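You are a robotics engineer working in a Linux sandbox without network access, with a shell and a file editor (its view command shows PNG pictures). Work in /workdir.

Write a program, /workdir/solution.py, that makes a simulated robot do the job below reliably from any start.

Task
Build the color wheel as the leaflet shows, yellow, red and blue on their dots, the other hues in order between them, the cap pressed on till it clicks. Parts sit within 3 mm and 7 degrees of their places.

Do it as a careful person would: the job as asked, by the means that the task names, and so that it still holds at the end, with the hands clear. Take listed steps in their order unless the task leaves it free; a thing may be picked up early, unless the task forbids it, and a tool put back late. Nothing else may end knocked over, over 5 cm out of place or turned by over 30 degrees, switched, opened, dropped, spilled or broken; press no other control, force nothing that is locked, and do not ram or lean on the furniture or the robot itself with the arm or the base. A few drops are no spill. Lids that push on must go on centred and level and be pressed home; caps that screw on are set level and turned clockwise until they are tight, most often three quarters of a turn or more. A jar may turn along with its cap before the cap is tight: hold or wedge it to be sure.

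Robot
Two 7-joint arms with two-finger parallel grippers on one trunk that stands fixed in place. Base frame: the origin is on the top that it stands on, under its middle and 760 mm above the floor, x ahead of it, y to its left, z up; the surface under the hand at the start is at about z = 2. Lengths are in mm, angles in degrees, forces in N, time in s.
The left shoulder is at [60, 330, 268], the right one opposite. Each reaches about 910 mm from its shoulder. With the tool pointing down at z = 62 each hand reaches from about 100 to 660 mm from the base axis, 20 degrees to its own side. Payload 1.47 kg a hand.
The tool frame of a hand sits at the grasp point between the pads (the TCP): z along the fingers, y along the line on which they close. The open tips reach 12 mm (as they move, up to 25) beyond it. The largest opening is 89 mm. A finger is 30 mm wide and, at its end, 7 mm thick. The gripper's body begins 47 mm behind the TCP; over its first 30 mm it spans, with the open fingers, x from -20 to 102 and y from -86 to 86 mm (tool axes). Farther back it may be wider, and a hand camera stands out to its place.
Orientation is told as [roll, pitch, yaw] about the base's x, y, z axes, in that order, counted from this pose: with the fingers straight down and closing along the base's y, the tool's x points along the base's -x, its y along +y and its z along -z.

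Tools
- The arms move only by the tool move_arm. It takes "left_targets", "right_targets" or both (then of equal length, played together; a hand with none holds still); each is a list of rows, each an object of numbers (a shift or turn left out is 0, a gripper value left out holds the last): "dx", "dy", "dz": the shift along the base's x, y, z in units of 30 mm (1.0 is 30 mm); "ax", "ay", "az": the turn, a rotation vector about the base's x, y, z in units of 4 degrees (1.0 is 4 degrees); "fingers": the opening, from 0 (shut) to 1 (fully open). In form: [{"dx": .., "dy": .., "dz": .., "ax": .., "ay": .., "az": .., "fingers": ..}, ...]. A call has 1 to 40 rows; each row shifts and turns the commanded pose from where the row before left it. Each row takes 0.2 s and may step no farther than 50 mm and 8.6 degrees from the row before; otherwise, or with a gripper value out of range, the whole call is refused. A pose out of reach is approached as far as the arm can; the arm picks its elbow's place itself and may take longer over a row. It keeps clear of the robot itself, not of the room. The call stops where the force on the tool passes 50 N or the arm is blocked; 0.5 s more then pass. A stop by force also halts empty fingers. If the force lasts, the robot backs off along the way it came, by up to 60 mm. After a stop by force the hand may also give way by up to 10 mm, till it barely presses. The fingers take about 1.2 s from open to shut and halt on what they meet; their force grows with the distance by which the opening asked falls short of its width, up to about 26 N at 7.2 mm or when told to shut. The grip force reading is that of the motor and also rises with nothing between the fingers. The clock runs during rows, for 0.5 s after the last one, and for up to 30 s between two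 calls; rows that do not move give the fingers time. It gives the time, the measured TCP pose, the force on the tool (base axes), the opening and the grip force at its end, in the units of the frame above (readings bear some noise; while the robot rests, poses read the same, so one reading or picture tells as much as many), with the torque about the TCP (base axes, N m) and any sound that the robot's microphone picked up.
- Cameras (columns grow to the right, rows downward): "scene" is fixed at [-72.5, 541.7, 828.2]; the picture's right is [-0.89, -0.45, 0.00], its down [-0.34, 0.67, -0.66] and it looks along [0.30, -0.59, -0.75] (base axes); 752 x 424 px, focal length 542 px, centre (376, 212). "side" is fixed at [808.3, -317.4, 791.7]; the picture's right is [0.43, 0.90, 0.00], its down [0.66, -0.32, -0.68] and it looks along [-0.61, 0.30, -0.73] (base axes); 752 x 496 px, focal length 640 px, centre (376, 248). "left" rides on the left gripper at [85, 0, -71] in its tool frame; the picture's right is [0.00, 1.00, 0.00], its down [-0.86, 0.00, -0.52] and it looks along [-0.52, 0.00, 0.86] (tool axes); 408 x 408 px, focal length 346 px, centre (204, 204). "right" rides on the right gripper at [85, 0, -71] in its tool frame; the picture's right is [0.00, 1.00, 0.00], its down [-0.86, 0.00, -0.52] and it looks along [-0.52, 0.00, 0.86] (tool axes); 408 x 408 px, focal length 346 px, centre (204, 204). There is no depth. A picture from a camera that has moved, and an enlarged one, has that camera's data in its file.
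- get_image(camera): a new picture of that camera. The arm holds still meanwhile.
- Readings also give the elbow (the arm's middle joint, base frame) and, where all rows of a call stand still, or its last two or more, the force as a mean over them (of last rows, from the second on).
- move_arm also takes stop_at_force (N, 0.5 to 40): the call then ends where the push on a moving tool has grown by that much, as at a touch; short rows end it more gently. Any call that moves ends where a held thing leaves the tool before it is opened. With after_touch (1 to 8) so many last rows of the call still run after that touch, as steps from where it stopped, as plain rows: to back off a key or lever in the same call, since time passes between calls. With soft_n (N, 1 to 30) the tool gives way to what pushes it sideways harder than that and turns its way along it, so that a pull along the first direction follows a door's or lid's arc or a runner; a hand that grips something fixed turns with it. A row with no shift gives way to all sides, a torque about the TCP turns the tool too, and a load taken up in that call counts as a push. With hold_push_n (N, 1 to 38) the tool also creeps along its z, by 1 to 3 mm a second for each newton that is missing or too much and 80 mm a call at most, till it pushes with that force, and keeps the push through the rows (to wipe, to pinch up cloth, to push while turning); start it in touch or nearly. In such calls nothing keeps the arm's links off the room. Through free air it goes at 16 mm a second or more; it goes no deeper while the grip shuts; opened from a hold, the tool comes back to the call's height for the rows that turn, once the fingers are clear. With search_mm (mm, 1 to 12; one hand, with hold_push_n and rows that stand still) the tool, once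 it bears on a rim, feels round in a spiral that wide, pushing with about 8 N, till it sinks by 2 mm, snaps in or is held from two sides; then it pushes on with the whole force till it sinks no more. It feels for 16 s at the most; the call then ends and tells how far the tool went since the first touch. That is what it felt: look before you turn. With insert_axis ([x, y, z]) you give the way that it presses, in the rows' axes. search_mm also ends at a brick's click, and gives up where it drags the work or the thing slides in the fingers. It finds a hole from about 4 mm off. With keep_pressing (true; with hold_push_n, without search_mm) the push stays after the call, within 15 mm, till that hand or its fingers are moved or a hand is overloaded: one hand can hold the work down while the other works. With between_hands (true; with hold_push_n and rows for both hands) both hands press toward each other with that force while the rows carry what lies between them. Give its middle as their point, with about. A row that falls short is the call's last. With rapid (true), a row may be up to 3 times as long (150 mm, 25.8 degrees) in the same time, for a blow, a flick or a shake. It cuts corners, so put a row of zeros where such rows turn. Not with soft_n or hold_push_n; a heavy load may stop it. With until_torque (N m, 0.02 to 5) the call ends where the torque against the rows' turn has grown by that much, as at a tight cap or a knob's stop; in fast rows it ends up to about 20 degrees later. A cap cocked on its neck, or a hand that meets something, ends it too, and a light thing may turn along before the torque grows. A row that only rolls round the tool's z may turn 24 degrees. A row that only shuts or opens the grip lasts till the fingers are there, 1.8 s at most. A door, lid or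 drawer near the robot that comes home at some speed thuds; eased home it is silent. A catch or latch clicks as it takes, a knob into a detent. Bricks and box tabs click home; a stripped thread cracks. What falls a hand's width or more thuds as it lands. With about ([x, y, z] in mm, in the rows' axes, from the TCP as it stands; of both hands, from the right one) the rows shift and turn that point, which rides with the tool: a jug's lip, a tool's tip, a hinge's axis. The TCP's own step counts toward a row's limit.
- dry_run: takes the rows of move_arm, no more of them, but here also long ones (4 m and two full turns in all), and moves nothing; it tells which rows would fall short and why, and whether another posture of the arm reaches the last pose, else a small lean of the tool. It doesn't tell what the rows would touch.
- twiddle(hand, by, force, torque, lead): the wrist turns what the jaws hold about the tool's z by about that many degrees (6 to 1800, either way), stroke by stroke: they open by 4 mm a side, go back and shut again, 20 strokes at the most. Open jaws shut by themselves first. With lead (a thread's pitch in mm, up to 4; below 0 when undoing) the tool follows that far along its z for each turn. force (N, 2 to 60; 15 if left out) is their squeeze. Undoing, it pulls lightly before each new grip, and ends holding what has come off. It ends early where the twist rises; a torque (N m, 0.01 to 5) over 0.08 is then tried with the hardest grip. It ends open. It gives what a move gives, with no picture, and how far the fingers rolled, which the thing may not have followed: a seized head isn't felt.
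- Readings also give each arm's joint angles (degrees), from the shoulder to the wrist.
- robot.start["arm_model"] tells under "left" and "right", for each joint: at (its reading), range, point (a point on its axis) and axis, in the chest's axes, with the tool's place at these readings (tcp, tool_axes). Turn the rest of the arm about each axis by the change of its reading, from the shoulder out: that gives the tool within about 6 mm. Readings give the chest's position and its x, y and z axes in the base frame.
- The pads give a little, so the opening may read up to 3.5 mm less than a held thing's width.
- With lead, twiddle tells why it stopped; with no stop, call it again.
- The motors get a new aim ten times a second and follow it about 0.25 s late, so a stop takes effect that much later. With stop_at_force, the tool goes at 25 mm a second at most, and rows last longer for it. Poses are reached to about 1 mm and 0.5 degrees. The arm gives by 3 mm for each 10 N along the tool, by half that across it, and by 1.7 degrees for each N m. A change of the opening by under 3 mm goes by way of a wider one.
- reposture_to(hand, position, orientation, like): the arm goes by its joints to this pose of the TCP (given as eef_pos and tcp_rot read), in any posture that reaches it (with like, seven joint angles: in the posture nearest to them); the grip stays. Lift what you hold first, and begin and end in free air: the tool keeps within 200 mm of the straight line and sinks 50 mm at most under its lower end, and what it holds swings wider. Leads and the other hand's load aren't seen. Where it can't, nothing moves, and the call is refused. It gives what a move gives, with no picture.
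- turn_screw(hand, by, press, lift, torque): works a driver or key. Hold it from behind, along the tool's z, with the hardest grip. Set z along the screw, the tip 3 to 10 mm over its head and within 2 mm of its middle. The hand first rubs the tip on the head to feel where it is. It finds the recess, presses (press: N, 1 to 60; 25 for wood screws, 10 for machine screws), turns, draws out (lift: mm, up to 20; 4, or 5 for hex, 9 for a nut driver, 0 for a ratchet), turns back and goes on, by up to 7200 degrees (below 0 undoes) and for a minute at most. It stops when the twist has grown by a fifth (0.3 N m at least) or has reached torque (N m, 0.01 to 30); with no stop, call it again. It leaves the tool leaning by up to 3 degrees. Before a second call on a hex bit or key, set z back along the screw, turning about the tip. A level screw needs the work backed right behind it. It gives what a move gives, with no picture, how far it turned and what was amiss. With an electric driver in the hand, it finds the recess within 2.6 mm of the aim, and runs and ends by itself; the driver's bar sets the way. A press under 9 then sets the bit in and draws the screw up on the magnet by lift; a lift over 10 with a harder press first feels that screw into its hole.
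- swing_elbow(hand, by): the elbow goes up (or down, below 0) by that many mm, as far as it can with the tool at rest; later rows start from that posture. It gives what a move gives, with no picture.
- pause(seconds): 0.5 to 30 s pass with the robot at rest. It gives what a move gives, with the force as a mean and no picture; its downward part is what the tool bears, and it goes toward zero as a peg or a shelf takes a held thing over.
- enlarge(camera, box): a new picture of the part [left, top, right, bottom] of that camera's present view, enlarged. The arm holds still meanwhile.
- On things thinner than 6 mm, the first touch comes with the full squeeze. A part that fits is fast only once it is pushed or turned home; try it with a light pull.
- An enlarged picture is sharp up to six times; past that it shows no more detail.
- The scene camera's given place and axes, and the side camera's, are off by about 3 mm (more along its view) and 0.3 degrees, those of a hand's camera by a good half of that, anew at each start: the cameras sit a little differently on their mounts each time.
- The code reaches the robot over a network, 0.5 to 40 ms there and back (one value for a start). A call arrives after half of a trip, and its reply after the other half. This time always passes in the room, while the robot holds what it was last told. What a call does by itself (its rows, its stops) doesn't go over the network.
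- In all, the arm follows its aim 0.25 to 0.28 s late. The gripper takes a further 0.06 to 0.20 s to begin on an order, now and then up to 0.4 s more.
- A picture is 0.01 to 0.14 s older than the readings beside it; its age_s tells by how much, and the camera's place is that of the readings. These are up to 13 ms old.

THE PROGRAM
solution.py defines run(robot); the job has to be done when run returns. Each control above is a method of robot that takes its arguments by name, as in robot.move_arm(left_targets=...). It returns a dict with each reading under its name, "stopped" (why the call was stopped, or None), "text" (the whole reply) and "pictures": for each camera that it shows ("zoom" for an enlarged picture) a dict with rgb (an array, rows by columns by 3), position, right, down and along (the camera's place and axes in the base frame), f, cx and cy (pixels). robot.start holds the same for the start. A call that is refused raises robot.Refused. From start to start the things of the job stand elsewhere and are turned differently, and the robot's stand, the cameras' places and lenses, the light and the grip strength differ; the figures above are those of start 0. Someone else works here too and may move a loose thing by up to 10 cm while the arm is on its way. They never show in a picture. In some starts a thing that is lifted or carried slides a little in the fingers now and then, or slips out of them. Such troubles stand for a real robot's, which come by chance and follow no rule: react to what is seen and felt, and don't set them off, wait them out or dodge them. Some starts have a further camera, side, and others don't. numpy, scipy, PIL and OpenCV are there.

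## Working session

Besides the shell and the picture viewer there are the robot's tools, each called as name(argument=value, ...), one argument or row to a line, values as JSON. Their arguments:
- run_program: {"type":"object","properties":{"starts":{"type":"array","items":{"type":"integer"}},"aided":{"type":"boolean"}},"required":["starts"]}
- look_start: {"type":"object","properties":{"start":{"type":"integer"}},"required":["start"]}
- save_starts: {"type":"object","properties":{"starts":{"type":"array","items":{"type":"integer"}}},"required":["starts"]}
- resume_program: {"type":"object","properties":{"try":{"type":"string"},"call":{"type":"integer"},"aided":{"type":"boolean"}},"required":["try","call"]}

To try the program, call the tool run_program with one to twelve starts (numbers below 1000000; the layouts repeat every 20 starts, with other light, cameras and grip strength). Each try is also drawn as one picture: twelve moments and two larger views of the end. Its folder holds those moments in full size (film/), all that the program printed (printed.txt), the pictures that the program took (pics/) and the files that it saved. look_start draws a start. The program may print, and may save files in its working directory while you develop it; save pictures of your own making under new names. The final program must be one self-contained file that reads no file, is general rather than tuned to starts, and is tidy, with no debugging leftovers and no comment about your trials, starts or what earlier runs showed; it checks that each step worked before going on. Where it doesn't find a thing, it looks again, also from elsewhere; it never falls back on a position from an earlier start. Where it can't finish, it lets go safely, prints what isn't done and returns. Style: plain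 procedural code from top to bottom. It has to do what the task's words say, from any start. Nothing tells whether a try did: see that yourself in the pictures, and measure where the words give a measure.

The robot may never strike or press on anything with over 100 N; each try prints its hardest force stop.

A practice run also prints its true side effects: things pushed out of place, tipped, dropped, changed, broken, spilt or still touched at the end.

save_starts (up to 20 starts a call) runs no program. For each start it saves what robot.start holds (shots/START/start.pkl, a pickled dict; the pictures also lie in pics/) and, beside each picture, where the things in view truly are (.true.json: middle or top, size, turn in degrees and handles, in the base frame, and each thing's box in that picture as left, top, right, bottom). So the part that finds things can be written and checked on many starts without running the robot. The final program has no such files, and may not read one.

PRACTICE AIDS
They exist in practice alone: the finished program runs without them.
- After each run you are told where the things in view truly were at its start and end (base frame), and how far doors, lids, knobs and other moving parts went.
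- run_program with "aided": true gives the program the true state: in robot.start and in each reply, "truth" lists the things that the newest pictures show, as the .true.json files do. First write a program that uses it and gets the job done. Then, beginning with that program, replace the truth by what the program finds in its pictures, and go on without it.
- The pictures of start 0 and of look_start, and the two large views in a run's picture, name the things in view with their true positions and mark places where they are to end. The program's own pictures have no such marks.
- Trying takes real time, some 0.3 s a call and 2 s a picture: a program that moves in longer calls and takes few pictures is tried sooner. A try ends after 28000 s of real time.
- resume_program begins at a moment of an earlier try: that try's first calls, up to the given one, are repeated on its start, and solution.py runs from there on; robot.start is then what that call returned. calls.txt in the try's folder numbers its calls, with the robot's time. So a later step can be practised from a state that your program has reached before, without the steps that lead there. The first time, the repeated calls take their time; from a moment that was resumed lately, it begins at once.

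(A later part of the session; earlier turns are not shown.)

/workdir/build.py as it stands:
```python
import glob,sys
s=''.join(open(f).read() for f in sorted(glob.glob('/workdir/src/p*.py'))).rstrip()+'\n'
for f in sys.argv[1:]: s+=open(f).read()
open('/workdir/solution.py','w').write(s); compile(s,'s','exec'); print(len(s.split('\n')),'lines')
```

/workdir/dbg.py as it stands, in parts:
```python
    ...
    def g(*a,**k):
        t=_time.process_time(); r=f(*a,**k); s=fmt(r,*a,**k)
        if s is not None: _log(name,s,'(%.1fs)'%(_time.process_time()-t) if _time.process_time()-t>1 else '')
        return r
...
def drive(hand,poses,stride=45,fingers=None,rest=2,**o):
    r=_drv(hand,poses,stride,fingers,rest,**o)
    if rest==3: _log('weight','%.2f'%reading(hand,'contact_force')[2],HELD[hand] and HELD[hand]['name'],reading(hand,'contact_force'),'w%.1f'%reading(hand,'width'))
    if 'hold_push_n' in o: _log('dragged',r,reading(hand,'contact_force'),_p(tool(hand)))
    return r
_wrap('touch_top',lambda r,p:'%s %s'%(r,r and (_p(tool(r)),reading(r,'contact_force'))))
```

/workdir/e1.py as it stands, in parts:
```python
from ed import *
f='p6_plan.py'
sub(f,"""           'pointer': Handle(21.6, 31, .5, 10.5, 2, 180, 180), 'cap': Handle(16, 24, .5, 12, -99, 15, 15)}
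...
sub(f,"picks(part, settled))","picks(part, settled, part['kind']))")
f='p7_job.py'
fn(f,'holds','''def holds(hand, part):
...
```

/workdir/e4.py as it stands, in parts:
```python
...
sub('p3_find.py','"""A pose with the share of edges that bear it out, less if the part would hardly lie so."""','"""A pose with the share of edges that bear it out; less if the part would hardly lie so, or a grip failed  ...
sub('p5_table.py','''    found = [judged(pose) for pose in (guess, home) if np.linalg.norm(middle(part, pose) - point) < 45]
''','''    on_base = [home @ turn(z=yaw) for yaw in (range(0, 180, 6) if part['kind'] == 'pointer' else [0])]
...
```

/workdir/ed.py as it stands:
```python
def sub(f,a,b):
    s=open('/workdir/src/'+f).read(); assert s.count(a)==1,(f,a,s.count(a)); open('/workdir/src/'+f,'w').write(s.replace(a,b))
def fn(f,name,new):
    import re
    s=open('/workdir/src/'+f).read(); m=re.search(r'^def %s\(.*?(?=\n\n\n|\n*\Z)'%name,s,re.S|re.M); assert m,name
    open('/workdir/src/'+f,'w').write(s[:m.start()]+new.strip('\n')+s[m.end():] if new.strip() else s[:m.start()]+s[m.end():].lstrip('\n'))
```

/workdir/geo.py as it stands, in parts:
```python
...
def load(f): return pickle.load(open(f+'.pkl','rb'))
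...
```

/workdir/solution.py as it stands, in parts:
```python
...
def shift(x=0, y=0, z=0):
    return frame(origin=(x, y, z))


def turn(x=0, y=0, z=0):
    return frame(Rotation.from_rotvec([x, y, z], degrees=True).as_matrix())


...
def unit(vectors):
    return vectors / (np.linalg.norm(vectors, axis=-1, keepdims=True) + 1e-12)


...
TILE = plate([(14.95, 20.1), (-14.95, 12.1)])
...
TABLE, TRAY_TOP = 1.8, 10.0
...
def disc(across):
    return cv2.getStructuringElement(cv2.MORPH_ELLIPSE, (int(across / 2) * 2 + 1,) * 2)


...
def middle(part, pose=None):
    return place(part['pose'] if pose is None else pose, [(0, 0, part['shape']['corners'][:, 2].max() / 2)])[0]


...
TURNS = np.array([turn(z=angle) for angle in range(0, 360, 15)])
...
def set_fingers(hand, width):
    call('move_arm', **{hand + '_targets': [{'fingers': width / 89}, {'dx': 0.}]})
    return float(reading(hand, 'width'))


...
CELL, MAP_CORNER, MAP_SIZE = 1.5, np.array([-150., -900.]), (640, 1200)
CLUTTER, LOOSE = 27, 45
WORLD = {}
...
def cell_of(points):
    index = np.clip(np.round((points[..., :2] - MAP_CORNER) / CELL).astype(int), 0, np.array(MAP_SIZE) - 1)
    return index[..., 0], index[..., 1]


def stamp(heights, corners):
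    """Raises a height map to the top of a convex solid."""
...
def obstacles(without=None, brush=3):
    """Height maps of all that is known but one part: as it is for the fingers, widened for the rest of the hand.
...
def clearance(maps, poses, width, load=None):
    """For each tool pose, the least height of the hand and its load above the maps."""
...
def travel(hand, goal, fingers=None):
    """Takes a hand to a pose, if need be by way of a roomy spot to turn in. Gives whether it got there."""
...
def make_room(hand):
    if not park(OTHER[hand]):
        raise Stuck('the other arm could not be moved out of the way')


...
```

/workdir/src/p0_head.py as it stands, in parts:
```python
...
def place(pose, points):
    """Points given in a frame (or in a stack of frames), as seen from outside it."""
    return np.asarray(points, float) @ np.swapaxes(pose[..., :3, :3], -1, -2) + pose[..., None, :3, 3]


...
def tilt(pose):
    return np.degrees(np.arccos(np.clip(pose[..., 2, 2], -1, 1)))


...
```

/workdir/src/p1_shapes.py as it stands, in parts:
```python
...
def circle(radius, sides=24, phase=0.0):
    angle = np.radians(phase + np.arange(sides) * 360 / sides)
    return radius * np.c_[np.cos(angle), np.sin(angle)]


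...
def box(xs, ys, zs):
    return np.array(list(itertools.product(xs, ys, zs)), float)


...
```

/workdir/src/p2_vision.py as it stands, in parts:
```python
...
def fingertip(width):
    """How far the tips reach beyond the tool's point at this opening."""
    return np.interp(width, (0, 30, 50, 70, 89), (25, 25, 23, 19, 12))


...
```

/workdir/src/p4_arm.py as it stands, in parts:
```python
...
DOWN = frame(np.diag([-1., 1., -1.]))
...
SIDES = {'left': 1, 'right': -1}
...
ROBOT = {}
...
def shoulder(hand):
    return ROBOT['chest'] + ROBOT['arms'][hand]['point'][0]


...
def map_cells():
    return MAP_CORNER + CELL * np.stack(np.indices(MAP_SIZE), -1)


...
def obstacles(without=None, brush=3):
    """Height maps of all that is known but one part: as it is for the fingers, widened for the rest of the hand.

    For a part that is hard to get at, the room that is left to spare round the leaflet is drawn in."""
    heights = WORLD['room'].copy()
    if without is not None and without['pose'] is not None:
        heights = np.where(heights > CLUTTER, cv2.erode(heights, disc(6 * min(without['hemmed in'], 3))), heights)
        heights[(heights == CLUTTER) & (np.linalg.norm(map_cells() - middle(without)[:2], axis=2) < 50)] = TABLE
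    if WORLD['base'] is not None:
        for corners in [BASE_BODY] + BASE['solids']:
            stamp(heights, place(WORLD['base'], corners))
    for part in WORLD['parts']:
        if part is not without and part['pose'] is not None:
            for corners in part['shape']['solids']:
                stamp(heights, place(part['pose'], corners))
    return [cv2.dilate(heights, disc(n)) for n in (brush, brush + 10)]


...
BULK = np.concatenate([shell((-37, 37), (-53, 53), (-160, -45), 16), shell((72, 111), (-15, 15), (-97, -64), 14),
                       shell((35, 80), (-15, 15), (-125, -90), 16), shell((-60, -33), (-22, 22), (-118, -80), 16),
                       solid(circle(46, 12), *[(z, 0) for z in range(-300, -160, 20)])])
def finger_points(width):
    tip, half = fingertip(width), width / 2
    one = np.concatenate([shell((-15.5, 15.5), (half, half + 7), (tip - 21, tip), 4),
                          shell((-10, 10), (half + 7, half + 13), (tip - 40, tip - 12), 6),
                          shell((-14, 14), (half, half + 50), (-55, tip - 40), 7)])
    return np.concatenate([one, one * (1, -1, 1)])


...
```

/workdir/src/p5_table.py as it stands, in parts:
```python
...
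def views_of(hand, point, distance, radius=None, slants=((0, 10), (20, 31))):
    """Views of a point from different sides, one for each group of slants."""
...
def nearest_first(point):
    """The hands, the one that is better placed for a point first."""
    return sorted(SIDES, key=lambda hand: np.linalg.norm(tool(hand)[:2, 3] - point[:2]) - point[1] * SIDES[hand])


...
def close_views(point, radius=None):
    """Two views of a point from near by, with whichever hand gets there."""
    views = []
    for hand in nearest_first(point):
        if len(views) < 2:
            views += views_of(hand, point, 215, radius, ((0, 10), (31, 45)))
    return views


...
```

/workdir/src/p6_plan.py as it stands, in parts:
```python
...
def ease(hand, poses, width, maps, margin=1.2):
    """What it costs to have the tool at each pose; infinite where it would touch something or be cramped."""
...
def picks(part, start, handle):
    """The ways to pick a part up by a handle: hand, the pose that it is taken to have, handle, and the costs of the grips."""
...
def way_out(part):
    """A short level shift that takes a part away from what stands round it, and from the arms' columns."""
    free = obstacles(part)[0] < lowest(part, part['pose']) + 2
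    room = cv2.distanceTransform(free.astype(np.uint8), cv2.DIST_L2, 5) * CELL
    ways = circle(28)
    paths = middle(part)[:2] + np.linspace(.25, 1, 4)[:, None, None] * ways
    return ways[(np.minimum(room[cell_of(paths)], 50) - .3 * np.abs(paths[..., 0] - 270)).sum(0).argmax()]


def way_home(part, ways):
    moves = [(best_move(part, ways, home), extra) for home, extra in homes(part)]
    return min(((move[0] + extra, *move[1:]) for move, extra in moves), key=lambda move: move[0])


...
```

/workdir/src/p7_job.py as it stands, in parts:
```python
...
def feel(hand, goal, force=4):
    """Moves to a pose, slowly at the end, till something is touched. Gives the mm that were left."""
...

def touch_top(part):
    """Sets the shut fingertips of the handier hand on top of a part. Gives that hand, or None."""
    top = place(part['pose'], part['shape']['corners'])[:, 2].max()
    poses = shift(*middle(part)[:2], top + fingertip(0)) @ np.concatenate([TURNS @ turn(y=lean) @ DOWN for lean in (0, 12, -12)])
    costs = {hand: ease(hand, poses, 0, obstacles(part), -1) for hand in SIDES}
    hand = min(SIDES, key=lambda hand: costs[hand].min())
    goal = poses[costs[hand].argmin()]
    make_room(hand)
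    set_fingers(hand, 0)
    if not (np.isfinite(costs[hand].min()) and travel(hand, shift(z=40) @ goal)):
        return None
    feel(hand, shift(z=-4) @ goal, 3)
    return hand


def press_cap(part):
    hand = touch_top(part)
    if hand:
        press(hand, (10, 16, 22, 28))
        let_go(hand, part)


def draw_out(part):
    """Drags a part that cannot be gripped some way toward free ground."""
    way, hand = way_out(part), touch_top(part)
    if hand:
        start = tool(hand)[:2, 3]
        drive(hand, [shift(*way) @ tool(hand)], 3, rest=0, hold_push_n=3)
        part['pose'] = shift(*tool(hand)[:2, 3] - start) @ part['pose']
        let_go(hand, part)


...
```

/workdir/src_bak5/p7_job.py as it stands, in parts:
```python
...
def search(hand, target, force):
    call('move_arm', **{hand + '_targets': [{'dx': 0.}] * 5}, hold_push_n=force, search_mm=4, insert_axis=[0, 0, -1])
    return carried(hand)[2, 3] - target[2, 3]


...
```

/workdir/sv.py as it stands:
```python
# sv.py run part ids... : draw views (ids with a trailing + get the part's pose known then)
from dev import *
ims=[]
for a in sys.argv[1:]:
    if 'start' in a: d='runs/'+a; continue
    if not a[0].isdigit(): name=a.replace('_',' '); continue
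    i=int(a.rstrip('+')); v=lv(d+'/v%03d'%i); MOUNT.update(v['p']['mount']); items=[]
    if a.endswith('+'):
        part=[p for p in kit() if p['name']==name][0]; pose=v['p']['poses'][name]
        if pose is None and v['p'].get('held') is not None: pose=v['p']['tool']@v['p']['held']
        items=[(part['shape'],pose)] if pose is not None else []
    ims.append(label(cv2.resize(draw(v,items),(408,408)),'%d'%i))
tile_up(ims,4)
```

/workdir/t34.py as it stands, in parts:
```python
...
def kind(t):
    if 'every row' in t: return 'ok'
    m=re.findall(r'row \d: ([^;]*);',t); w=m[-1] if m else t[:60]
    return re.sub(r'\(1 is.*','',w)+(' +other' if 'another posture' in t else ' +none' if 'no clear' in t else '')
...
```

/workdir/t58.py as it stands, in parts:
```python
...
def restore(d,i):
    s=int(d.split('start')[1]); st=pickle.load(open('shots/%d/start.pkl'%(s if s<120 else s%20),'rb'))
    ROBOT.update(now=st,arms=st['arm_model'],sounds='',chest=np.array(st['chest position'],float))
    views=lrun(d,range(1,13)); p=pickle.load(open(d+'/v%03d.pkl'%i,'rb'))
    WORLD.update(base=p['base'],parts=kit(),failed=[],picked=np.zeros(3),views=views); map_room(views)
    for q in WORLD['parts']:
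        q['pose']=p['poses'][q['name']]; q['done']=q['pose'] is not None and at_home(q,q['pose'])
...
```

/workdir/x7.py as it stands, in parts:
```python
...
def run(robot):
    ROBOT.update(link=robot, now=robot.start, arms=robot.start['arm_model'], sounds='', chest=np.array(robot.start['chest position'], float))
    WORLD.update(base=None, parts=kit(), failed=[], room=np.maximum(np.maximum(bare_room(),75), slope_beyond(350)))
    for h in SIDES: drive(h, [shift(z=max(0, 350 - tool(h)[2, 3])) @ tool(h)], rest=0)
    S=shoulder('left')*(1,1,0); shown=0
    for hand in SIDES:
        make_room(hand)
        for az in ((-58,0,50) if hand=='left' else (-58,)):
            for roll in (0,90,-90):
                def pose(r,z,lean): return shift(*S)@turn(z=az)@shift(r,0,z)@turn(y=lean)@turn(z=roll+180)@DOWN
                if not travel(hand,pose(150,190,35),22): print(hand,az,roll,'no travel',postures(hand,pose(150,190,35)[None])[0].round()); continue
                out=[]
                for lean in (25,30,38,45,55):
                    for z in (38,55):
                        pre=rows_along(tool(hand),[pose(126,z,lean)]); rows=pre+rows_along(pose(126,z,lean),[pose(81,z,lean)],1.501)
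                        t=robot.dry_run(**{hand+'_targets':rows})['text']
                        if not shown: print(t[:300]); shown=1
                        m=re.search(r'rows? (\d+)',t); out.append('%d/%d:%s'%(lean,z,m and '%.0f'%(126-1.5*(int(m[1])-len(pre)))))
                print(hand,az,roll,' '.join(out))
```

```bash
cd /workdir && cp secured_035.py solution.py; cut -c1-200 x3.py | head -24; for d in runs/02[0-3]*; do grep -q dry_run $d/calls.txt && echo $d && head -14 $d/printed.txt | cut -c1-230; done | head -24; grep -h -A4 "def column_gap" src_bak[5-7]/p4_arm.py | grep -v '"""' | cut -c1-150 | sort -u
```

```text
def run(robot):
    import pickle
    ROBOT.update(link=robot, now=robot.start, arms=robot.start['arm_model'], sounds='', chest=np.array(robot.start['chest position'], float))
    WORLD.update(base=None, parts=kit(), failed=[], room=np.maximum(bare_room(), slope_beyond(350)))
    rng=np.random.default_rng(int(abs(robot.start['left_eef_pos'][0]*10))); out=[]
    for hand in SIDES: park(hand)
    for hand,col in (('left','left'),('right','left')):
        make_room(hand)
        P0=upright(hand,(260,250 if hand=='left' else 150,200),0); _log(travel(hand,P0,22))
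        n=0
        while n<450:
            a=rng.uniform(-90,90) if hand==col else rng.uniform(-100,30); r=rng.uniform(75,170 if hand==col else 220); z=rng.choice([20,30,45,70,110])
            P=shift(*shoulder(col)[:2])@turn(z=a)@shift(r,0,z)
            lean=rng.uniform(0,62); d=rng.uniform(-90,90)
            P=P@turn(z=d)@turn(y=lean)@turn(z=rng.uniform(0,360))@DOWN@shift(z=-25)
            q,sl=postures(hand,P[None])
            if hand==col and sl[0]<0 or clearance([np.full(MAP_SIZE,0.)]*2,P[None],22)[0]<0: continue
            n+=1
            txt=robot.dry_run(**{hand+'_targets':rows_along(tool(hand),[shift(z=60)@P,P],1500,170)})['text']
            out.append((hand,col,P,q[0],sl[0],txt,reading(OTHER[hand],'joint angles')))
    pickle.dump(out,open('dry.pkl','wb'))
runs/021_start3
runs/021_start7
    body = place(poses, [(0, 0, 0), (0, 0, -20), (0, 0, -100), (0, 0, -245), (85, 0, -75)])[..., :2]
    own, other = (np.linalg.norm(body - shoulder(one)[:2], axis=2) for one in (hand, OTHER[hand]))
    return np.minimum(own - (103, 114, 130, 140, 100), (other - (110, 125, 190, 200, 140)) / 2).min(1)
--
def column_gap(hand, poses):
```

```bash
cd /workdir && cat > t67.py <<'EOF'
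from t58 import *
import re
st=pickle.load(open('shots/3/start.pkl','rb')); ROBOT.update(arms=st['arm_model'],chest=np.array(st['chest position'],float))
D=sum([pickle.load(open('runs/021_start%d/dry.pkl'%s,'rb')) for s in (3,7)],[])
S=shoulder('left')[:2]; pts=np.r_[finger_points(22),BULK]
for hand in SIDES:
    print(hand,collections.Counter(re.sub(r'[-\d.]+','',d[5])[:60] for d in D if d[0]==hand).most_common(5))
    rows=[]
    for h,c,P,q,sl,t,_ in D:
        if h!=hand: continue
        r=lambda p:np.linalg.norm(place(P,p)[:,:2]-S,axis=1).min()
        rows.append((r([(0,0,0)]),r(finger_points(22)),r(BULK),P[2,3],tilt(P@DOWN),'every row' in t,'meet' in t))
    R=np.array(rows)
    for k,name in ((0,'tcp'),(1,'fingers'),(2,'bulk')):
        print('  ',name,' '.join('%d:%d/%d'%(a,R[m,5].sum(),R[m,6].sum()) for a in range(30,140,8) for m in [(R[:,k]>=a)&(R[:,k]<a+8)] if m.any()))
    m=(R[:,0]<108)&(R[:,2]>85); print(R[m][R[m][:,0].argsort()].round().astype(int)[:, :6].T) if hand=='left' else 0
EOF
python t67.py
```

```text
left [('every row is in reach', 648), ('left hand would fall short: row ,  (row : the arm would meet', 184), ('left hand would fall short: row  (row : the arm would meet t', 53), ('left hand would fall short: row ,  (row : joint ,  at its en', 10), ('left hand would fall short: row , ,  (row : joint ,  at its ', 3)]
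   tcp 78:0/9 86:0/39 94:3/62 102:17/33 110:34/28 118:67/17 126:55/10 134:64/10
   fingers 30:0/6 38:0/17 46:0/20 54:6/30 62:17/37 70:37/38 78:48/23 86:65/16 94:70/10 102:67/13 110:77/10 118:97/3 126:61/4 134:48/9
   bulk 30:0/9 38:0/15 46:0/23 54:5/31 62:18/23 70:24/26 78:35/19 86:64/27 94:64/18 102:82/12 110:69/12 118:64/4 126:55/6 134:58/2
[[ 94  95  96  96  96  96  96  97  98  98  99  99 100 100 100 100 101 101 101 102 102 102 103 103 103 103 104 104 104 105 106 106 106 106 106 107]
 [ 67  63  62  59  63  62  65  67  69  73  62  72  67  67  67  66  73  69  70  70  70  73  65  69  71  71  65  75  68  71  71  74  79  72  73  78]
 [ 89  91  96  85 103  89  95  93  88  87  88  98 101  97 107  95  97 106  86  90  95  85  86  96 113 103  90 100  94 109  94  88  87 102 103 109]
 [ 40  46  45 128 124  87  88 123  61  38 127 126  87  84  85 126  40  84 123  39  89  61 129  46  82  58  89  36  37  32  37 129  49 127  85  87]
 [ 38  51  53  42  57  46  44  58  50  43  47  49  47  56  53  50  37  55  58  39  39  50  41  50  61  59  41  49  47  61  46  41  41  48  53  46]
 [  0   0   0   0   0   0   0   0   0   0   1   0   0   0   0   1   0   0   0   0   0   0   1   0   0   0   0   0   1   0   0   0   0   0   0   0]]
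right [('right hand would fall short: row ,  (row : the arm would mee', 441), ('every row is in reach', 273), ('right hand would fall short: row ,  (row : the arm is stretc', 123), ('right hand would fall short: row  (row : the arm would meet ', 32), ('right hand would fall short: row , ,  (row : the arm would m', 25)]
   tcp 70:0/1 78:0/19 86:0/33 94:1/45 102:1/34 110:6/43 118:12/38 126:6/45 134:7/30
   fingers 30:0/10 38:0/16 46:0/16 54:1/35 62:3/44 70:4/43 78:5/42 86:12/41 94:13/35 102:8/43 110:19/26 118:27/30 126:18/18 134:21/24
   bulk 30:0/18 38:0/22 46:0/41 54:0/41 62:0/31 70:3/36 78:2/43 86:7/39 94:11/47 102:9/36 110:15/25 118:31/18 126:24/13 134:24/10
```

```bash
cd /workdir && python - <<'EOF'
s=open('x7.py').read()
s=s.replace("[pose(81,z,lean)],1.501)","[pose(81,z,lean)],50)").replace("m=re.search(r'rows? (\\d+)',t)","m=re.findall(r'short by ([\\d.]+)',t)").replace("m and '%.0f'%(126-1.5*(int(m[1])-len(pre)))","m and '%.0f'%(81+sum(map(float,m)))+'J'*('joint' in t)+'+'*(len(m)-1)")
s=s.replace("for roll in (0,90,-90):","for roll,w in ((0,22),(0,1),(0,52),(90,22),(90,1),(45,1)):").replace("35),22)","35),w)").replace("print(hand,az,roll,' '","print(hand,az,roll,w,' '").replace("(-58,0,50)","(-58,20)")
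open('x7.py','w').write(s)
EOF
python build.py x7.py
```

```text
1793 lines
```

run_program(
  starts=[17],
  aided=true,
)

```text
start 17: the program ran to its end; ended at 85 s after 232 calls; force stops 0; side effects: none; picture: runs/039_start17/film.png
truly, at the start (base frame, mm): color wheel base middle [268.0, -194.0, 35.0], turned -89.0 degrees; yellow tile middle [267.0, 65.0, 23.0], turned -90.0 degrees; amber tile middle [363.0, -31.0, 18.0], turned -107.0 degrees; orange tile middle [209.0, 120.0, 23.0], turned 90.0 degrees; vermilion tile middle [331.0, 192.0, 21.0], turned -96.0 degrees; red tile middle [185.0, -35.0, 17.0], turned -81.0 degrees; magenta tile middle [342.0, 125.0, 21.0], turned 96.0 degrees; violet tile middle [162.0, 182.0, 18.0], turned 75.0 degrees; indigo tile middle [267.0, 120.0, 21.0], turned -98.0 degrees; blue tile middle [325.0, 65.0, 23.0], turned 80.0 degrees; teal tile middle [208.0, 23.0, 21.0], turned -9.0 degrees; green tile middle [290.0, -28.0, 20.0], turned 33.0 degrees; lime tile middle [267.0, 175.0, 21.0], turned 80.0 degrees; yellow center piece middle [268.0, -346.0, 20.0], turned -88.0 degrees; red center piece middle [316.0, -435.0, 23.0], turned 179.0 degrees; blue center piece middle [207.0, -413.0, 23.0], turned -90.0 degrees
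truly, at the end (base frame, mm): color wheel base middle [268.0, -194.0, 35.0], turned -89.0 degrees; yellow tile middle [267.0, 65.0, 23.0], turned -90.0 degrees; amber tile middle [363.0, -31.0, 18.0], turned -107.0 degrees; orange tile middle [209.0, 120.0, 23.0], turned 90.0 degrees; vermilion tile middle [331.0, 192.0, 21.0], turned -96.0 degrees; red tile middle [185.0, -35.0, 17.0], turned -81.0 degrees; magenta tile middle [342.0, 125.0, 21.0], turned 96.0 degrees; violet tile middle [162.0, 182.0, 18.0], turned 75.0 degrees; indigo tile middle [267.0, 120.0, 21.0], turned -98.0 degrees; blue tile middle [325.0, 65.0, 23.0], turned 80.0 degrees; teal tile middle [208.0, 23.0, 21.0], turned -9.0 degrees; green tile middle [290.0, -28.0, 20.0], turned 33.0 degrees; lime tile middle [267.0, 175.0, 21.0], turned 80.0 degrees; yellow center piece middle [268.0, -346.0, 20.0], turned -88.0 degrees; red center piece middle [316.0, -435.0, 23.0], turned 179.0 degrees; blue center piece middle [207.0, -413.0, 23.0], turned -90.0 degrees
left hand would fall short: row 5 (row 5: joint 4 at its end (1 is at the shoulder); short by 18.0 mm and 0.0 degrees; no clear posture reaches the last pose from here)
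left -58 0 22 25/38:99J 25/55:105 30/38:99 30/55:106 38/38:102 38/55:108 45/38:105 45/55:109 55/38:109 55/55:109
left -58 0 1 25/38:98J 25/55:103 30/38:99 30/55:105 38/38:102 38/55:106 45/38:105 45/55:108 55/38:108 55/55:108
left -58 0 52 25/38:98J 25/55:102 30/38:99 30/55:103 38/38:102 38/55:105 45/38:105 45/55:105 55/38:106 55/55:106
left -58 90 22 25/38:109 25/55:109 30/38:109 30/55:109 38/38:109 38/55:109 45/38:109 45/55:109 55/38:111 55/55:111
left -58 90 1 25/38:108 25/55:99 30/38:100 30/55:99 38/38:99 38/55:99 45/38:100 45/55:100 55/38:100 55/55:103
left -58 45 1 25/38:99J 25/55:100 30/38:97 30/55:102 38/38:99 38/55:103 45/38:102 45/55:103 55/38:105 55/55:105
left 20 0 22 25/38:102 25/55:107 30/38:103 30/55:109 38/38:105 38/55:110 45/38:109 45/55:111 55/38:113 55/55:113
left 20 0 1 25/38:102 25/55:107 30/38:102 30/55:109 38/38:105 38/55:110 45/38:109 45/55:111 55/38:111 55/55:111
left 20 0 52 25/38:99 25/55:103 30/38:100 30/55:105 38/38:103 38/55:106 45/38:106 45/55:107 55/38:107 55/55:107
left 20 90 22 25/38:113 25/55:113 30/38:113 30/55:113 38/38:113 38/55:113 45/38:113 45/55:113 55/38:114 55/55:114
left 20 90 1 25/38:111 25/55:105 30/38:105 30/55:103 38/38:103 38/55:103 45/38:105 45/55:105 55/38:105 55/55:106
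left 20 45 1 25/38:102 25/55:107 30/38:103 30/55:109 38/38:106 38/55:110 45/38:110 45/55:110 55/38:111 55/55:111
right -58 0 22 25/38:97 25/55:105 30/38:99 30/55:106 38/38:102 38/55:108 45/38:105 45/55:109 55/38:109 55/55:109
right -58 0 1 25/38:97 25/55:103 30/38:99 30/55:105 38/38:100 38/55:106 45/38:105 45/55:108 55/38:108 55/55:108
right -58 0 52 25/38:97 25/55:102 30/38:97 30/55:103 38/38:100 38/55:105 45/38:103 45/55:105 55/38:106 55/55:106
right -58 90 no travel [[ 76.   4.   0. 128.  50.  33.   5.]]
right -58 90 1 25/38:108 25/55:99 30/38:102 30/55:99 38/38:99 38/55:99 45/38:100 45/55:100 55/38:100 55/55:103
right -58 45 1 25/38:99 25/55:100 30/38:99 30/55:102 38/38:99 38/55:103 45/38:103 45/55:105 55/38:105 55/55:105
```

```bash
cd /workdir && cp secured_035.py solution.py; python - <<'EOF'
from ed import *
sub('p5_table.py',"""    for hand in nearest_first(point):
        if len(views) < 2:
            views += views_of(hand, point, 215, radius, ((0, 10), (31, 45)))
""","""    for slants, hand in itertools.product(((0, 10), (45, 55)), nearest_first(point)):
        if len(views) < 2:
            views += views_of(hand, point, 215, radius, (slants, (31, 45)))
""")
sub('p6_plan.py',"def way_home(part, ways):",'''def best_touch(part, offsets):
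    """The hand and the tool pose that best set shut fingertips on a part, off its middle by one of the offsets; else None."""
    turned = np.concatenate([TURNS @ turn(y=lean) @ turn(z=roll) @ DOWN for lean in (0, 15, 30, 45, 55) for roll in range(0, 360, 90)])
    points = place(turned, finger_points(0))
    low = points[..., 2:] < points[..., 2:].min(1, keepdims=True) + .1
    turned[:, :3, 3] = middle(part) - (points * low).sum(1) / low.sum(1)
    poses = np.concatenate([shift(*offset) @ turned for offset in offsets])
    heights = np.zeros(MAP_SIZE)
    for corners in part['shape']['solids']:
        stamp(heights, place(part['pose'], corners))
    poses[:, 2, 3] -= clearance([heights] * 2, poses, 0)
    costs = {hand: ease(hand, poses, 0, obstacles(part), 3) + np.repeat(np.linalg.norm(offsets, axis=1), len(turned)) for hand in SIDES}
    hand = min(SIDES, key=lambda hand: costs[hand].min())
    return (hand, poses[costs[hand].argmin()]) if np.isfinite(costs[hand].min()) else (None, None)


def way_home(part, ways):''')
fn('p7_job.py','touch_top','''
def touch_top(part, offsets):
    """Sets shut fingertips on top of a part. Gives the hand that did, or None."""
    hand, goal = best_touch(part, offsets)
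    if hand is None:
        return None
    make_room(hand)
    set_fingers(hand, 0)
    if not travel(hand, shift(z=25) @ goal @ shift(z=-35)):
        WORLD['failed'].append((hand, goal))
        return None
    if not drive(hand, [shift(z=10) @ goal], 10, stop_at_force=4):
        feel(hand, shift(z=-4) @ goal, 3)
    return hand
''')
sub('p7_job.py',"    hand = touch_top(part)\n","    hand = touch_top(part, [(0, 0)])\n")
sub('p7_job.py',"    way, hand = way_out(part), touch_top(part)\n","    way = way_out(part)\n    hand = touch_top(part, [ahead * unit(way) for ahead in (0, 3, 12)])\n")
EOF
sed -i "s/_wrap('touch_top',lambda r,p:/_wrap('touch_top',lambda r,p,o:/" dbg.py
cat > t68.py <<'EOF'
from t58 import *
d='runs/037_start'+sys.argv[1]; restore(d,19); rng=np.random.default_rng(0)
starts=np.array([middle(p)[:2] for p in WORLD['parts'] if p['pose'] is not None]); part=WORLD['parts'][7]
for p in WORLD['parts']: p['pose']=None
H=obstacles(brush=1)[0]; H[H==CLUTTER]=TABLE; H=np.where(H>CLUTTER,cv2.erode(H,disc(10)),H); ys=np.arange(float(sys.argv[2]),float(sys.argv[3]),-22)
for x in range(455,70,-20):
    s=''
    for y in ys:
        P=shift(x,y)@turn(z=rng.uniform(0,360)); g=H[cell_of(place(P,TILE*.85))]
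        if np.linalg.norm(starts-(x,y),axis=1).min()>100: s+=' '; continue
        if g.max()>12 or np.ptp(g)>1: s+='#' if g.max()>12 else '_'; continue
        part['pose']=shift(z=g.max())@P; c='X'
        for hem,k in ((0,'.pd'),(3,'hPD')):
            part['hemmed in']=hem; w=way_out(part)
            if any(np.isfinite(q[3]).any() for q in picks(part,part['pose'],part['kind'])): c=k[0]; break
            if any(np.isfinite(q[3]).any() for q in picks(part,part['pose'],'tile plate')): c=k[1]; break
            if best_touch(part,[a*unit(w) for a in (0,3,12)])[0]: c=k[2]; break
        s+=c
    print('%3d'%x,s,flush=True)
EOF
export OMP_NUM_THREADS=1; (timeout 400 python t68.py 157 300 -660 > /tmp/a0.txt 2>&1 & timeout 400 python t68.py 162 490 -470 > /tmp/a1.txt 2>&1; wait); paste /tmp/a0.txt /tmp/a1.txt | cut -c1-130
```

```text
455               ###                           	455               ##                            
435        ...  ..dD###                         	435             .dd###                ####d     
415    ............####              ##         	415     ..........d####              #####..    
395   .............p####           #######.     	395   .............p###             #####d...   
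375  ......__._.._..d###          ##d####_._    	375   .....__._.._..d##            #h####_._.   
355  ...___________.....        ..___________   	355  ...___________.....       ..____________   
335  ...__.__..._.__...#       ..._........._.  	335  ..._..__..._._....       ...__........._.  
315  ...__........__...#      #..._.........__. 	315  ..._.........__...       ...__........__.. 
295  ..._.........__..##     ###.._........._.. 	295  ..._........._...#      ....__........._.. 
275   .._.........__..##     ###.._.........__..	275  ..._........._..#       #...__........__.. 
255   ..__........__..##     ###.._........._...	255  ..__........._.##       #...__........._...
235   .._.........__..##      ##.._........._.. 	235  ..._........._.##       #...__........._...
215   .._.........__...#      #..._.........__. 	215  ..._........._.##        ...__... ....._...
195   ..______.__.__...#       ...____._..____. 	195  ...______.__.__.#        ..._____._..___...
175  ...____________....        ..____________..	175  ...___________..         ...._____ _____...
155  ...................         Xp.............	155   ....#X#........         ........   #X.....
135  X..................          ##........... 	135    ..#####X.....          ........   ####...
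115   X....... ........            #X.......... 	115     #######p...            .......    ###X..
 95   X......     ....                  ....... 	 95                             ....        #   
 75     ....                             .....  	 75                                             
```

```bash
cd /workdir && python - <<'EOF'
from ed import *
sub('p7_job.py',"[ahead * unit(way) for ahead in (0, 3, 12)]","[(0, 0), *circle(3.5, 6), 12 * unit(way)]")
EOF
cat > t69.py <<'EOF'
from t58 import *
d='runs/037_start'+sys.argv[1]; restore(d,19); rng=np.random.default_rng(0); part=WORLD['parts'][int(sys.argv[3])]; h=sys.argv[2]
for p in WORLD['parts']: p['pose']=None
for az in (-70,-45,-20,0,25,60):
    s=''
    for r in (91,95,99,103,108):
        part['pose']=shift(*shoulder(h)[:2],TABLE)@turn(z=az)@shift(r)@turn(z=rng.uniform(0,360)); w=way_out(part)
        c='k'*any(np.isfinite(q[3]).any() for q in picks(part,part['pose'],part['kind']))
        hand,g=best_touch(part,[(0, 0), *circle(3.5, 6), 12 * unit(w)])
        s+='%-18s'%('%d:%s %s'%(r,c,'X' if hand is None else '%s%.0f w%.0f'%(hand[0],tilt(g@DOWN),(np.degrees(np.arctan2(w[1],w[0]))-az+180)%360-180)))
    print('%4d'%az,s,flush=True)
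EOF
export OMP_NUM_THREADS=1; (timeout 400 python t69.py 157 left 7 > /tmp/a0.txt 2>&1 & timeout 400 python t69.py 162 right 10 > /tmp/a1.txt 2>&1; wait); cat /tmp/a0.txt /tmp/a1.txt | cut -c1-130
```

```text
 -70 91: X             95: X             99: X             103:k l30 w-20    108:k l30 w-20    
 -45 91: X             95: X             99: X             103:k l30 w-45    108:k l30 w-45    
 -20 91: X             95: X             99: X             103:k l30 w20     108:k l30 w20     
   0 91: X             95: X             99: X             103:k l30 w0      108:k l30 w0      
  25 91: X             95: X             99: X             103:k l30 w-25    108:k l30 w-25    
  60 91: X             95: X             99: X             103:k l30 w-60    108:k l30 w-60    
 -70 91: X             95: X             99: X             103: r30 w25      108:k r30 w55     
 -45 91: X             95: X             99: X             103: r30 w30      108:k r30 w45     
 -20 91: X             95: X             99: X             103: r30 w-85     108:k r30 w-100   
   0 91: X             95: X             99: X             103: r30 w105     108:k r30 w120    
  25 91: X             95: X             99: X             103: r30 w80      108: r30 w95      
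  60 91: X             95: X             99: X             103: r30 w0       108: r30 w0       
```

```bash
cd /workdir && python - <<'EOF'
from ed import *
sub('p6_plan.py',"points = place(turned, finger_points(0))","points = place(turned, box((-15.5, 15.5), (-7, 7), (fingertip(0),)))")
sub('p6_plan.py',"for lean in (0, 15, 30, 45, 55) for roll","for lean in (0, 15, 30, 42, 52) for roll")
sub('p6_plan.py',"""    return ways[(np.minimum(room[cell_of(paths)], 50) - .3 * np.abs(paths[..., 0] - 270)).sum(0).argmax()]""",
"""    reach = np.min([np.linalg.norm(paths - shoulder(hand)[:2], axis=2) for hand in SIDES], 0)
    return ways[(np.minimum(room[cell_of(paths)], 50) + .6 * np.minimum(reach, 220) - .5 * np.maximum(paths[..., 0], 300)).sum(0).argmax()]""")
sub('p6_plan.py',"away from what stands round it, and from the arms' columns.","away from what stands round it, the arms' columns and the leaflet.")
EOF
export OMP_NUM_THREADS=1; (timeout 400 python t69.py 157 left 7 > /tmp/a0.txt 2>&1 & timeout 400 python t69.py 162 right 10 > /tmp/a1.txt 2>&1; wait); cat /tmp/a0.txt /tmp/a1.txt | cut -c1-130; grep -v "] look\|support" runs/037_start158/log.txt | grep -A22 "DONE collar" | cut -c1-150; grep "inspect pointer\|locate pointer" runs/037_start158/log.txt | tail -3 | cut -c1-130
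```

```text
 -70 91: X             95: l52 w-20      99: l42 w-20      103:k l30 w-20    108:k l30 w-20    
 -45 91: X             95: l52 w-45      99: l42 w-45      103:k l30 w-45    108:k l30 w-45    
 -20 91: X             95: X             99: X             103:k l30 w5      108:k l30 w5      
   0 91: X             95: X             99: X             103:k l30 w0      108:k l30 w0      
  25 91: X             95: X             99: X             103:k l30 w5      108:k l30 w5      
  60 91: X             95: X             99: X             103:k l30 w15     108:k l30 w0      
 -70 91: X             95: X             99: X             103: r30 w-5      108:k r30 w-5     
 -45 91: X             95: X             99: X             103: r30 w0       108:k r30 w0      
 -20 91: X             95: r52 w-55      99: r42 w-70      103: r30 w-85     108:k r30 w-85    
   0 91: X             95: r52 w75       99: r42 w90       103: r30 w105     108:k r30 w105    
  25 91: X             95: r52 w50       99: r42 w65       103: r30 w80      108: r30 w80      
  60 91: X             95: r52 w0        99: r42 w0        103: r30 w0       108: r30 w0       
[776 1180] install DONE collar (3.5s)
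[782 1188] inspect pointer 0.77 [ 267.  -348.    15.8] y0.0 t0.0 mid [ 267.  -347.9   21.2] v[181, 182]  (5.6s)
[782 1188] locate pointer 347.2 mm 67.3 deg  (5.6s)
[782 1188] plan pointer right  lean 15 pitch 15 c[ 9.  0. 12.] rest None 
[790 1205] take_hold True w22.1 
[791 1207] weight 0.20 pointer [ 0.4 -0.1  0.2] w22.1
[795 1211] held v184 True w22.1 s[23 30] n58 moved [-2.   0.1  1.1 -0.1  0.2  0.1] off [  2.3   1.   36.8   0.3  -0.  179.9]
[796 1211] base_in_place True 0.81 [ 0.1 -0.1 -0.3 -0.1 -0.   0.1]
[799 1214] held v186 True w22.1 s[18 26] n58 moved [-0.   0.1  0.   0.1  0.1 -0. ] off [ -0.2   0.2  22.5   0.4   0.1 179.9]
[801 1218] lower high 10.6 off [ 3.4  0.2 -0.1] F[-0.1 -0.1  1.3] 
[802 1219] lower high 11.0 off [ 4.   0.1 -0.1] F[-0.4 -0.1  1. ] 
[804 1223] lower high 9.7 off [ 0.7  0.2 -0. ] F[0.2 1.  1.4] 
[804 1223] peck False 
[804 1223] onto_pin True high 9.7 
[814 1238] stands_home False 0.18 pointer v[187, 188] [0.3 0.1] 
[823 1250] follow_base [222.3  -6.7   1.7] y-112.5 t1.2 0.86 
[829 1259] stands_home False 0.17 pointer v[192, 193] [0.1 0.1] 
[835 1270] inspect pointer 0.22 [225.5 -14.   19.6] y72.0 t0.0 mid [225.5 -14.   25. ] v[194, 195]  (11.4s)
[847 1322] inspect pointer 0.35 [ 366.2 -380.     1.6] y96.5 t0.2 mid [ 366.2 -380.     7. ] v[198, 199]  (5.8s)
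[847 1322] inspect pointer 0.35 [ 366.2 -380.     1.6] y96.5 t0.2 mid [ 366.2 -380.     7. ] v[198, 199]  (11.7s)
[862 1355] inspect pointer 0.37 [369.7  23.7  14.8] y90.3 t98.9 mid [375.   23.7  13.9] v[202, 203]  (5.5s)
[862 1355] inspect pointer 0.37 [369.7  23.7  14.8] y90.3 t98.9 mid [375.   23.7  13.9] v[202, 203]  (11.6s)
[877 1392] inspect pointer 0.31 [353.9 183.5   9.8] y84.9 t0.0 mid [353.9 183.5  15.2] v[206, 207]  (5.5s)
[1081 1826] inspect pointer 0.38 [ 366.9 -203.7    3. ] y81.3 t7.7 mid [ 366.3 -203.5    8.4] v[266, 267]  (12.4s)
[1149 1952] inspect pointer 0.60 [221.6  -7.   48.8] y53.1 t5.7 mid [221.1  -6.7  54.2] v[286, 287]  (13.7s)
[1149 1952] locate pointer 0.7 mm 14.3 deg [ 0.6  0.2  0.3 -1.  -6.7] (312.1s)
```

```bash
cd /workdir && python - <<'EOF'
from ed import *
sub('p4_arm.py',"""        heights = np.where(heights > CLUTTER, cv2.erode(heights, disc(6 * min(without['hemmed in'], 3))), heights)
        heights[(heights == CLUTTER) & (np.linalg.norm(map_cells() - middle(without)[:2], axis=2) < 50)] = TABLE
""","""        need = min(without['hemmed in'], 3)
        heights = np.where(heights > CLUTTER, cv2.erode(heights, disc(6 * need)), heights)
        heights[(heights == CLUTTER) & (np.linalg.norm(map_cells() - middle(without)[:2], axis=2) < 50 + 20 * need)] = TABLE
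""")
sub('p4_arm.py',"left to spare round the leaflet is drawn in.","left to spare for the leaflet and the low things is drawn in.")
sub('p6_plan.py',"obstacles(part), 3) + np","obstacles(part), 2) + np")
sub('p7_job.py',"circle(3.5, 6)","circle(4, 8)")
EOF
sed -i "s/circle(3.5, 6)/circle(4, 8)/; s/^for az in/part['hemmed in']=2\nfor az in/; s/(91,95,99,103,108)/(90,93,97,101)/" t69.py; export OMP_NUM_THREADS=1; (timeout 400 python t69.py 157 left 7 > /tmp/a0.txt 2>&1 & timeout 400 python t69.py 162 right 10 > /tmp/a1.txt 2>&1; wait); paste /tmp/a0.txt /tmp/a1.txt | tr -s ' '; python sv.py 037_start158 pointer 184+ 186+ 194 195; python -c "
import cv2; im=cv2.imread('/workdir/v/a.png'); cv2.imwrite('/workdir/v/a.png',cv2.resize(im,None,fx=.85,fy=.85,interpolation=cv2.INTER_AREA))"; sync
```

```text
 -70 90: X 93: l52 w-5 97: l42 w-5 101: l42 w-5 	 -70 90: X 93: X 97: r42 w-5 101: r42 w-5 
 -45 90: X 93: l52 w0 97: l42 w15 101: l42 w30 	 -45 90: X 93: X 97: r42 w0 101: r42 w-15 
 -20 90: X 93: X 97: l42 w5 101:k l42 w5 	 -20 90: X 93: X 97: r42 w-70 101: r42 w-70 
 0 90: X 93: X 97: l42 w0 101:k l42 w0 	 0 90: X 93: r52 w60 97: r42 w75 101: r42 w90 
 25 90: X 93: X 97: l42 w5 101:k l42 w5 	 25 90: X 93: r52 w50 97: r42 w50 101: r42 w65 
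 60 90: X 93: X 97: l42 w0 101: l42 w0 	 60 90: X 93: r52 w0 97: r42 w0 101: r42 w0 
```

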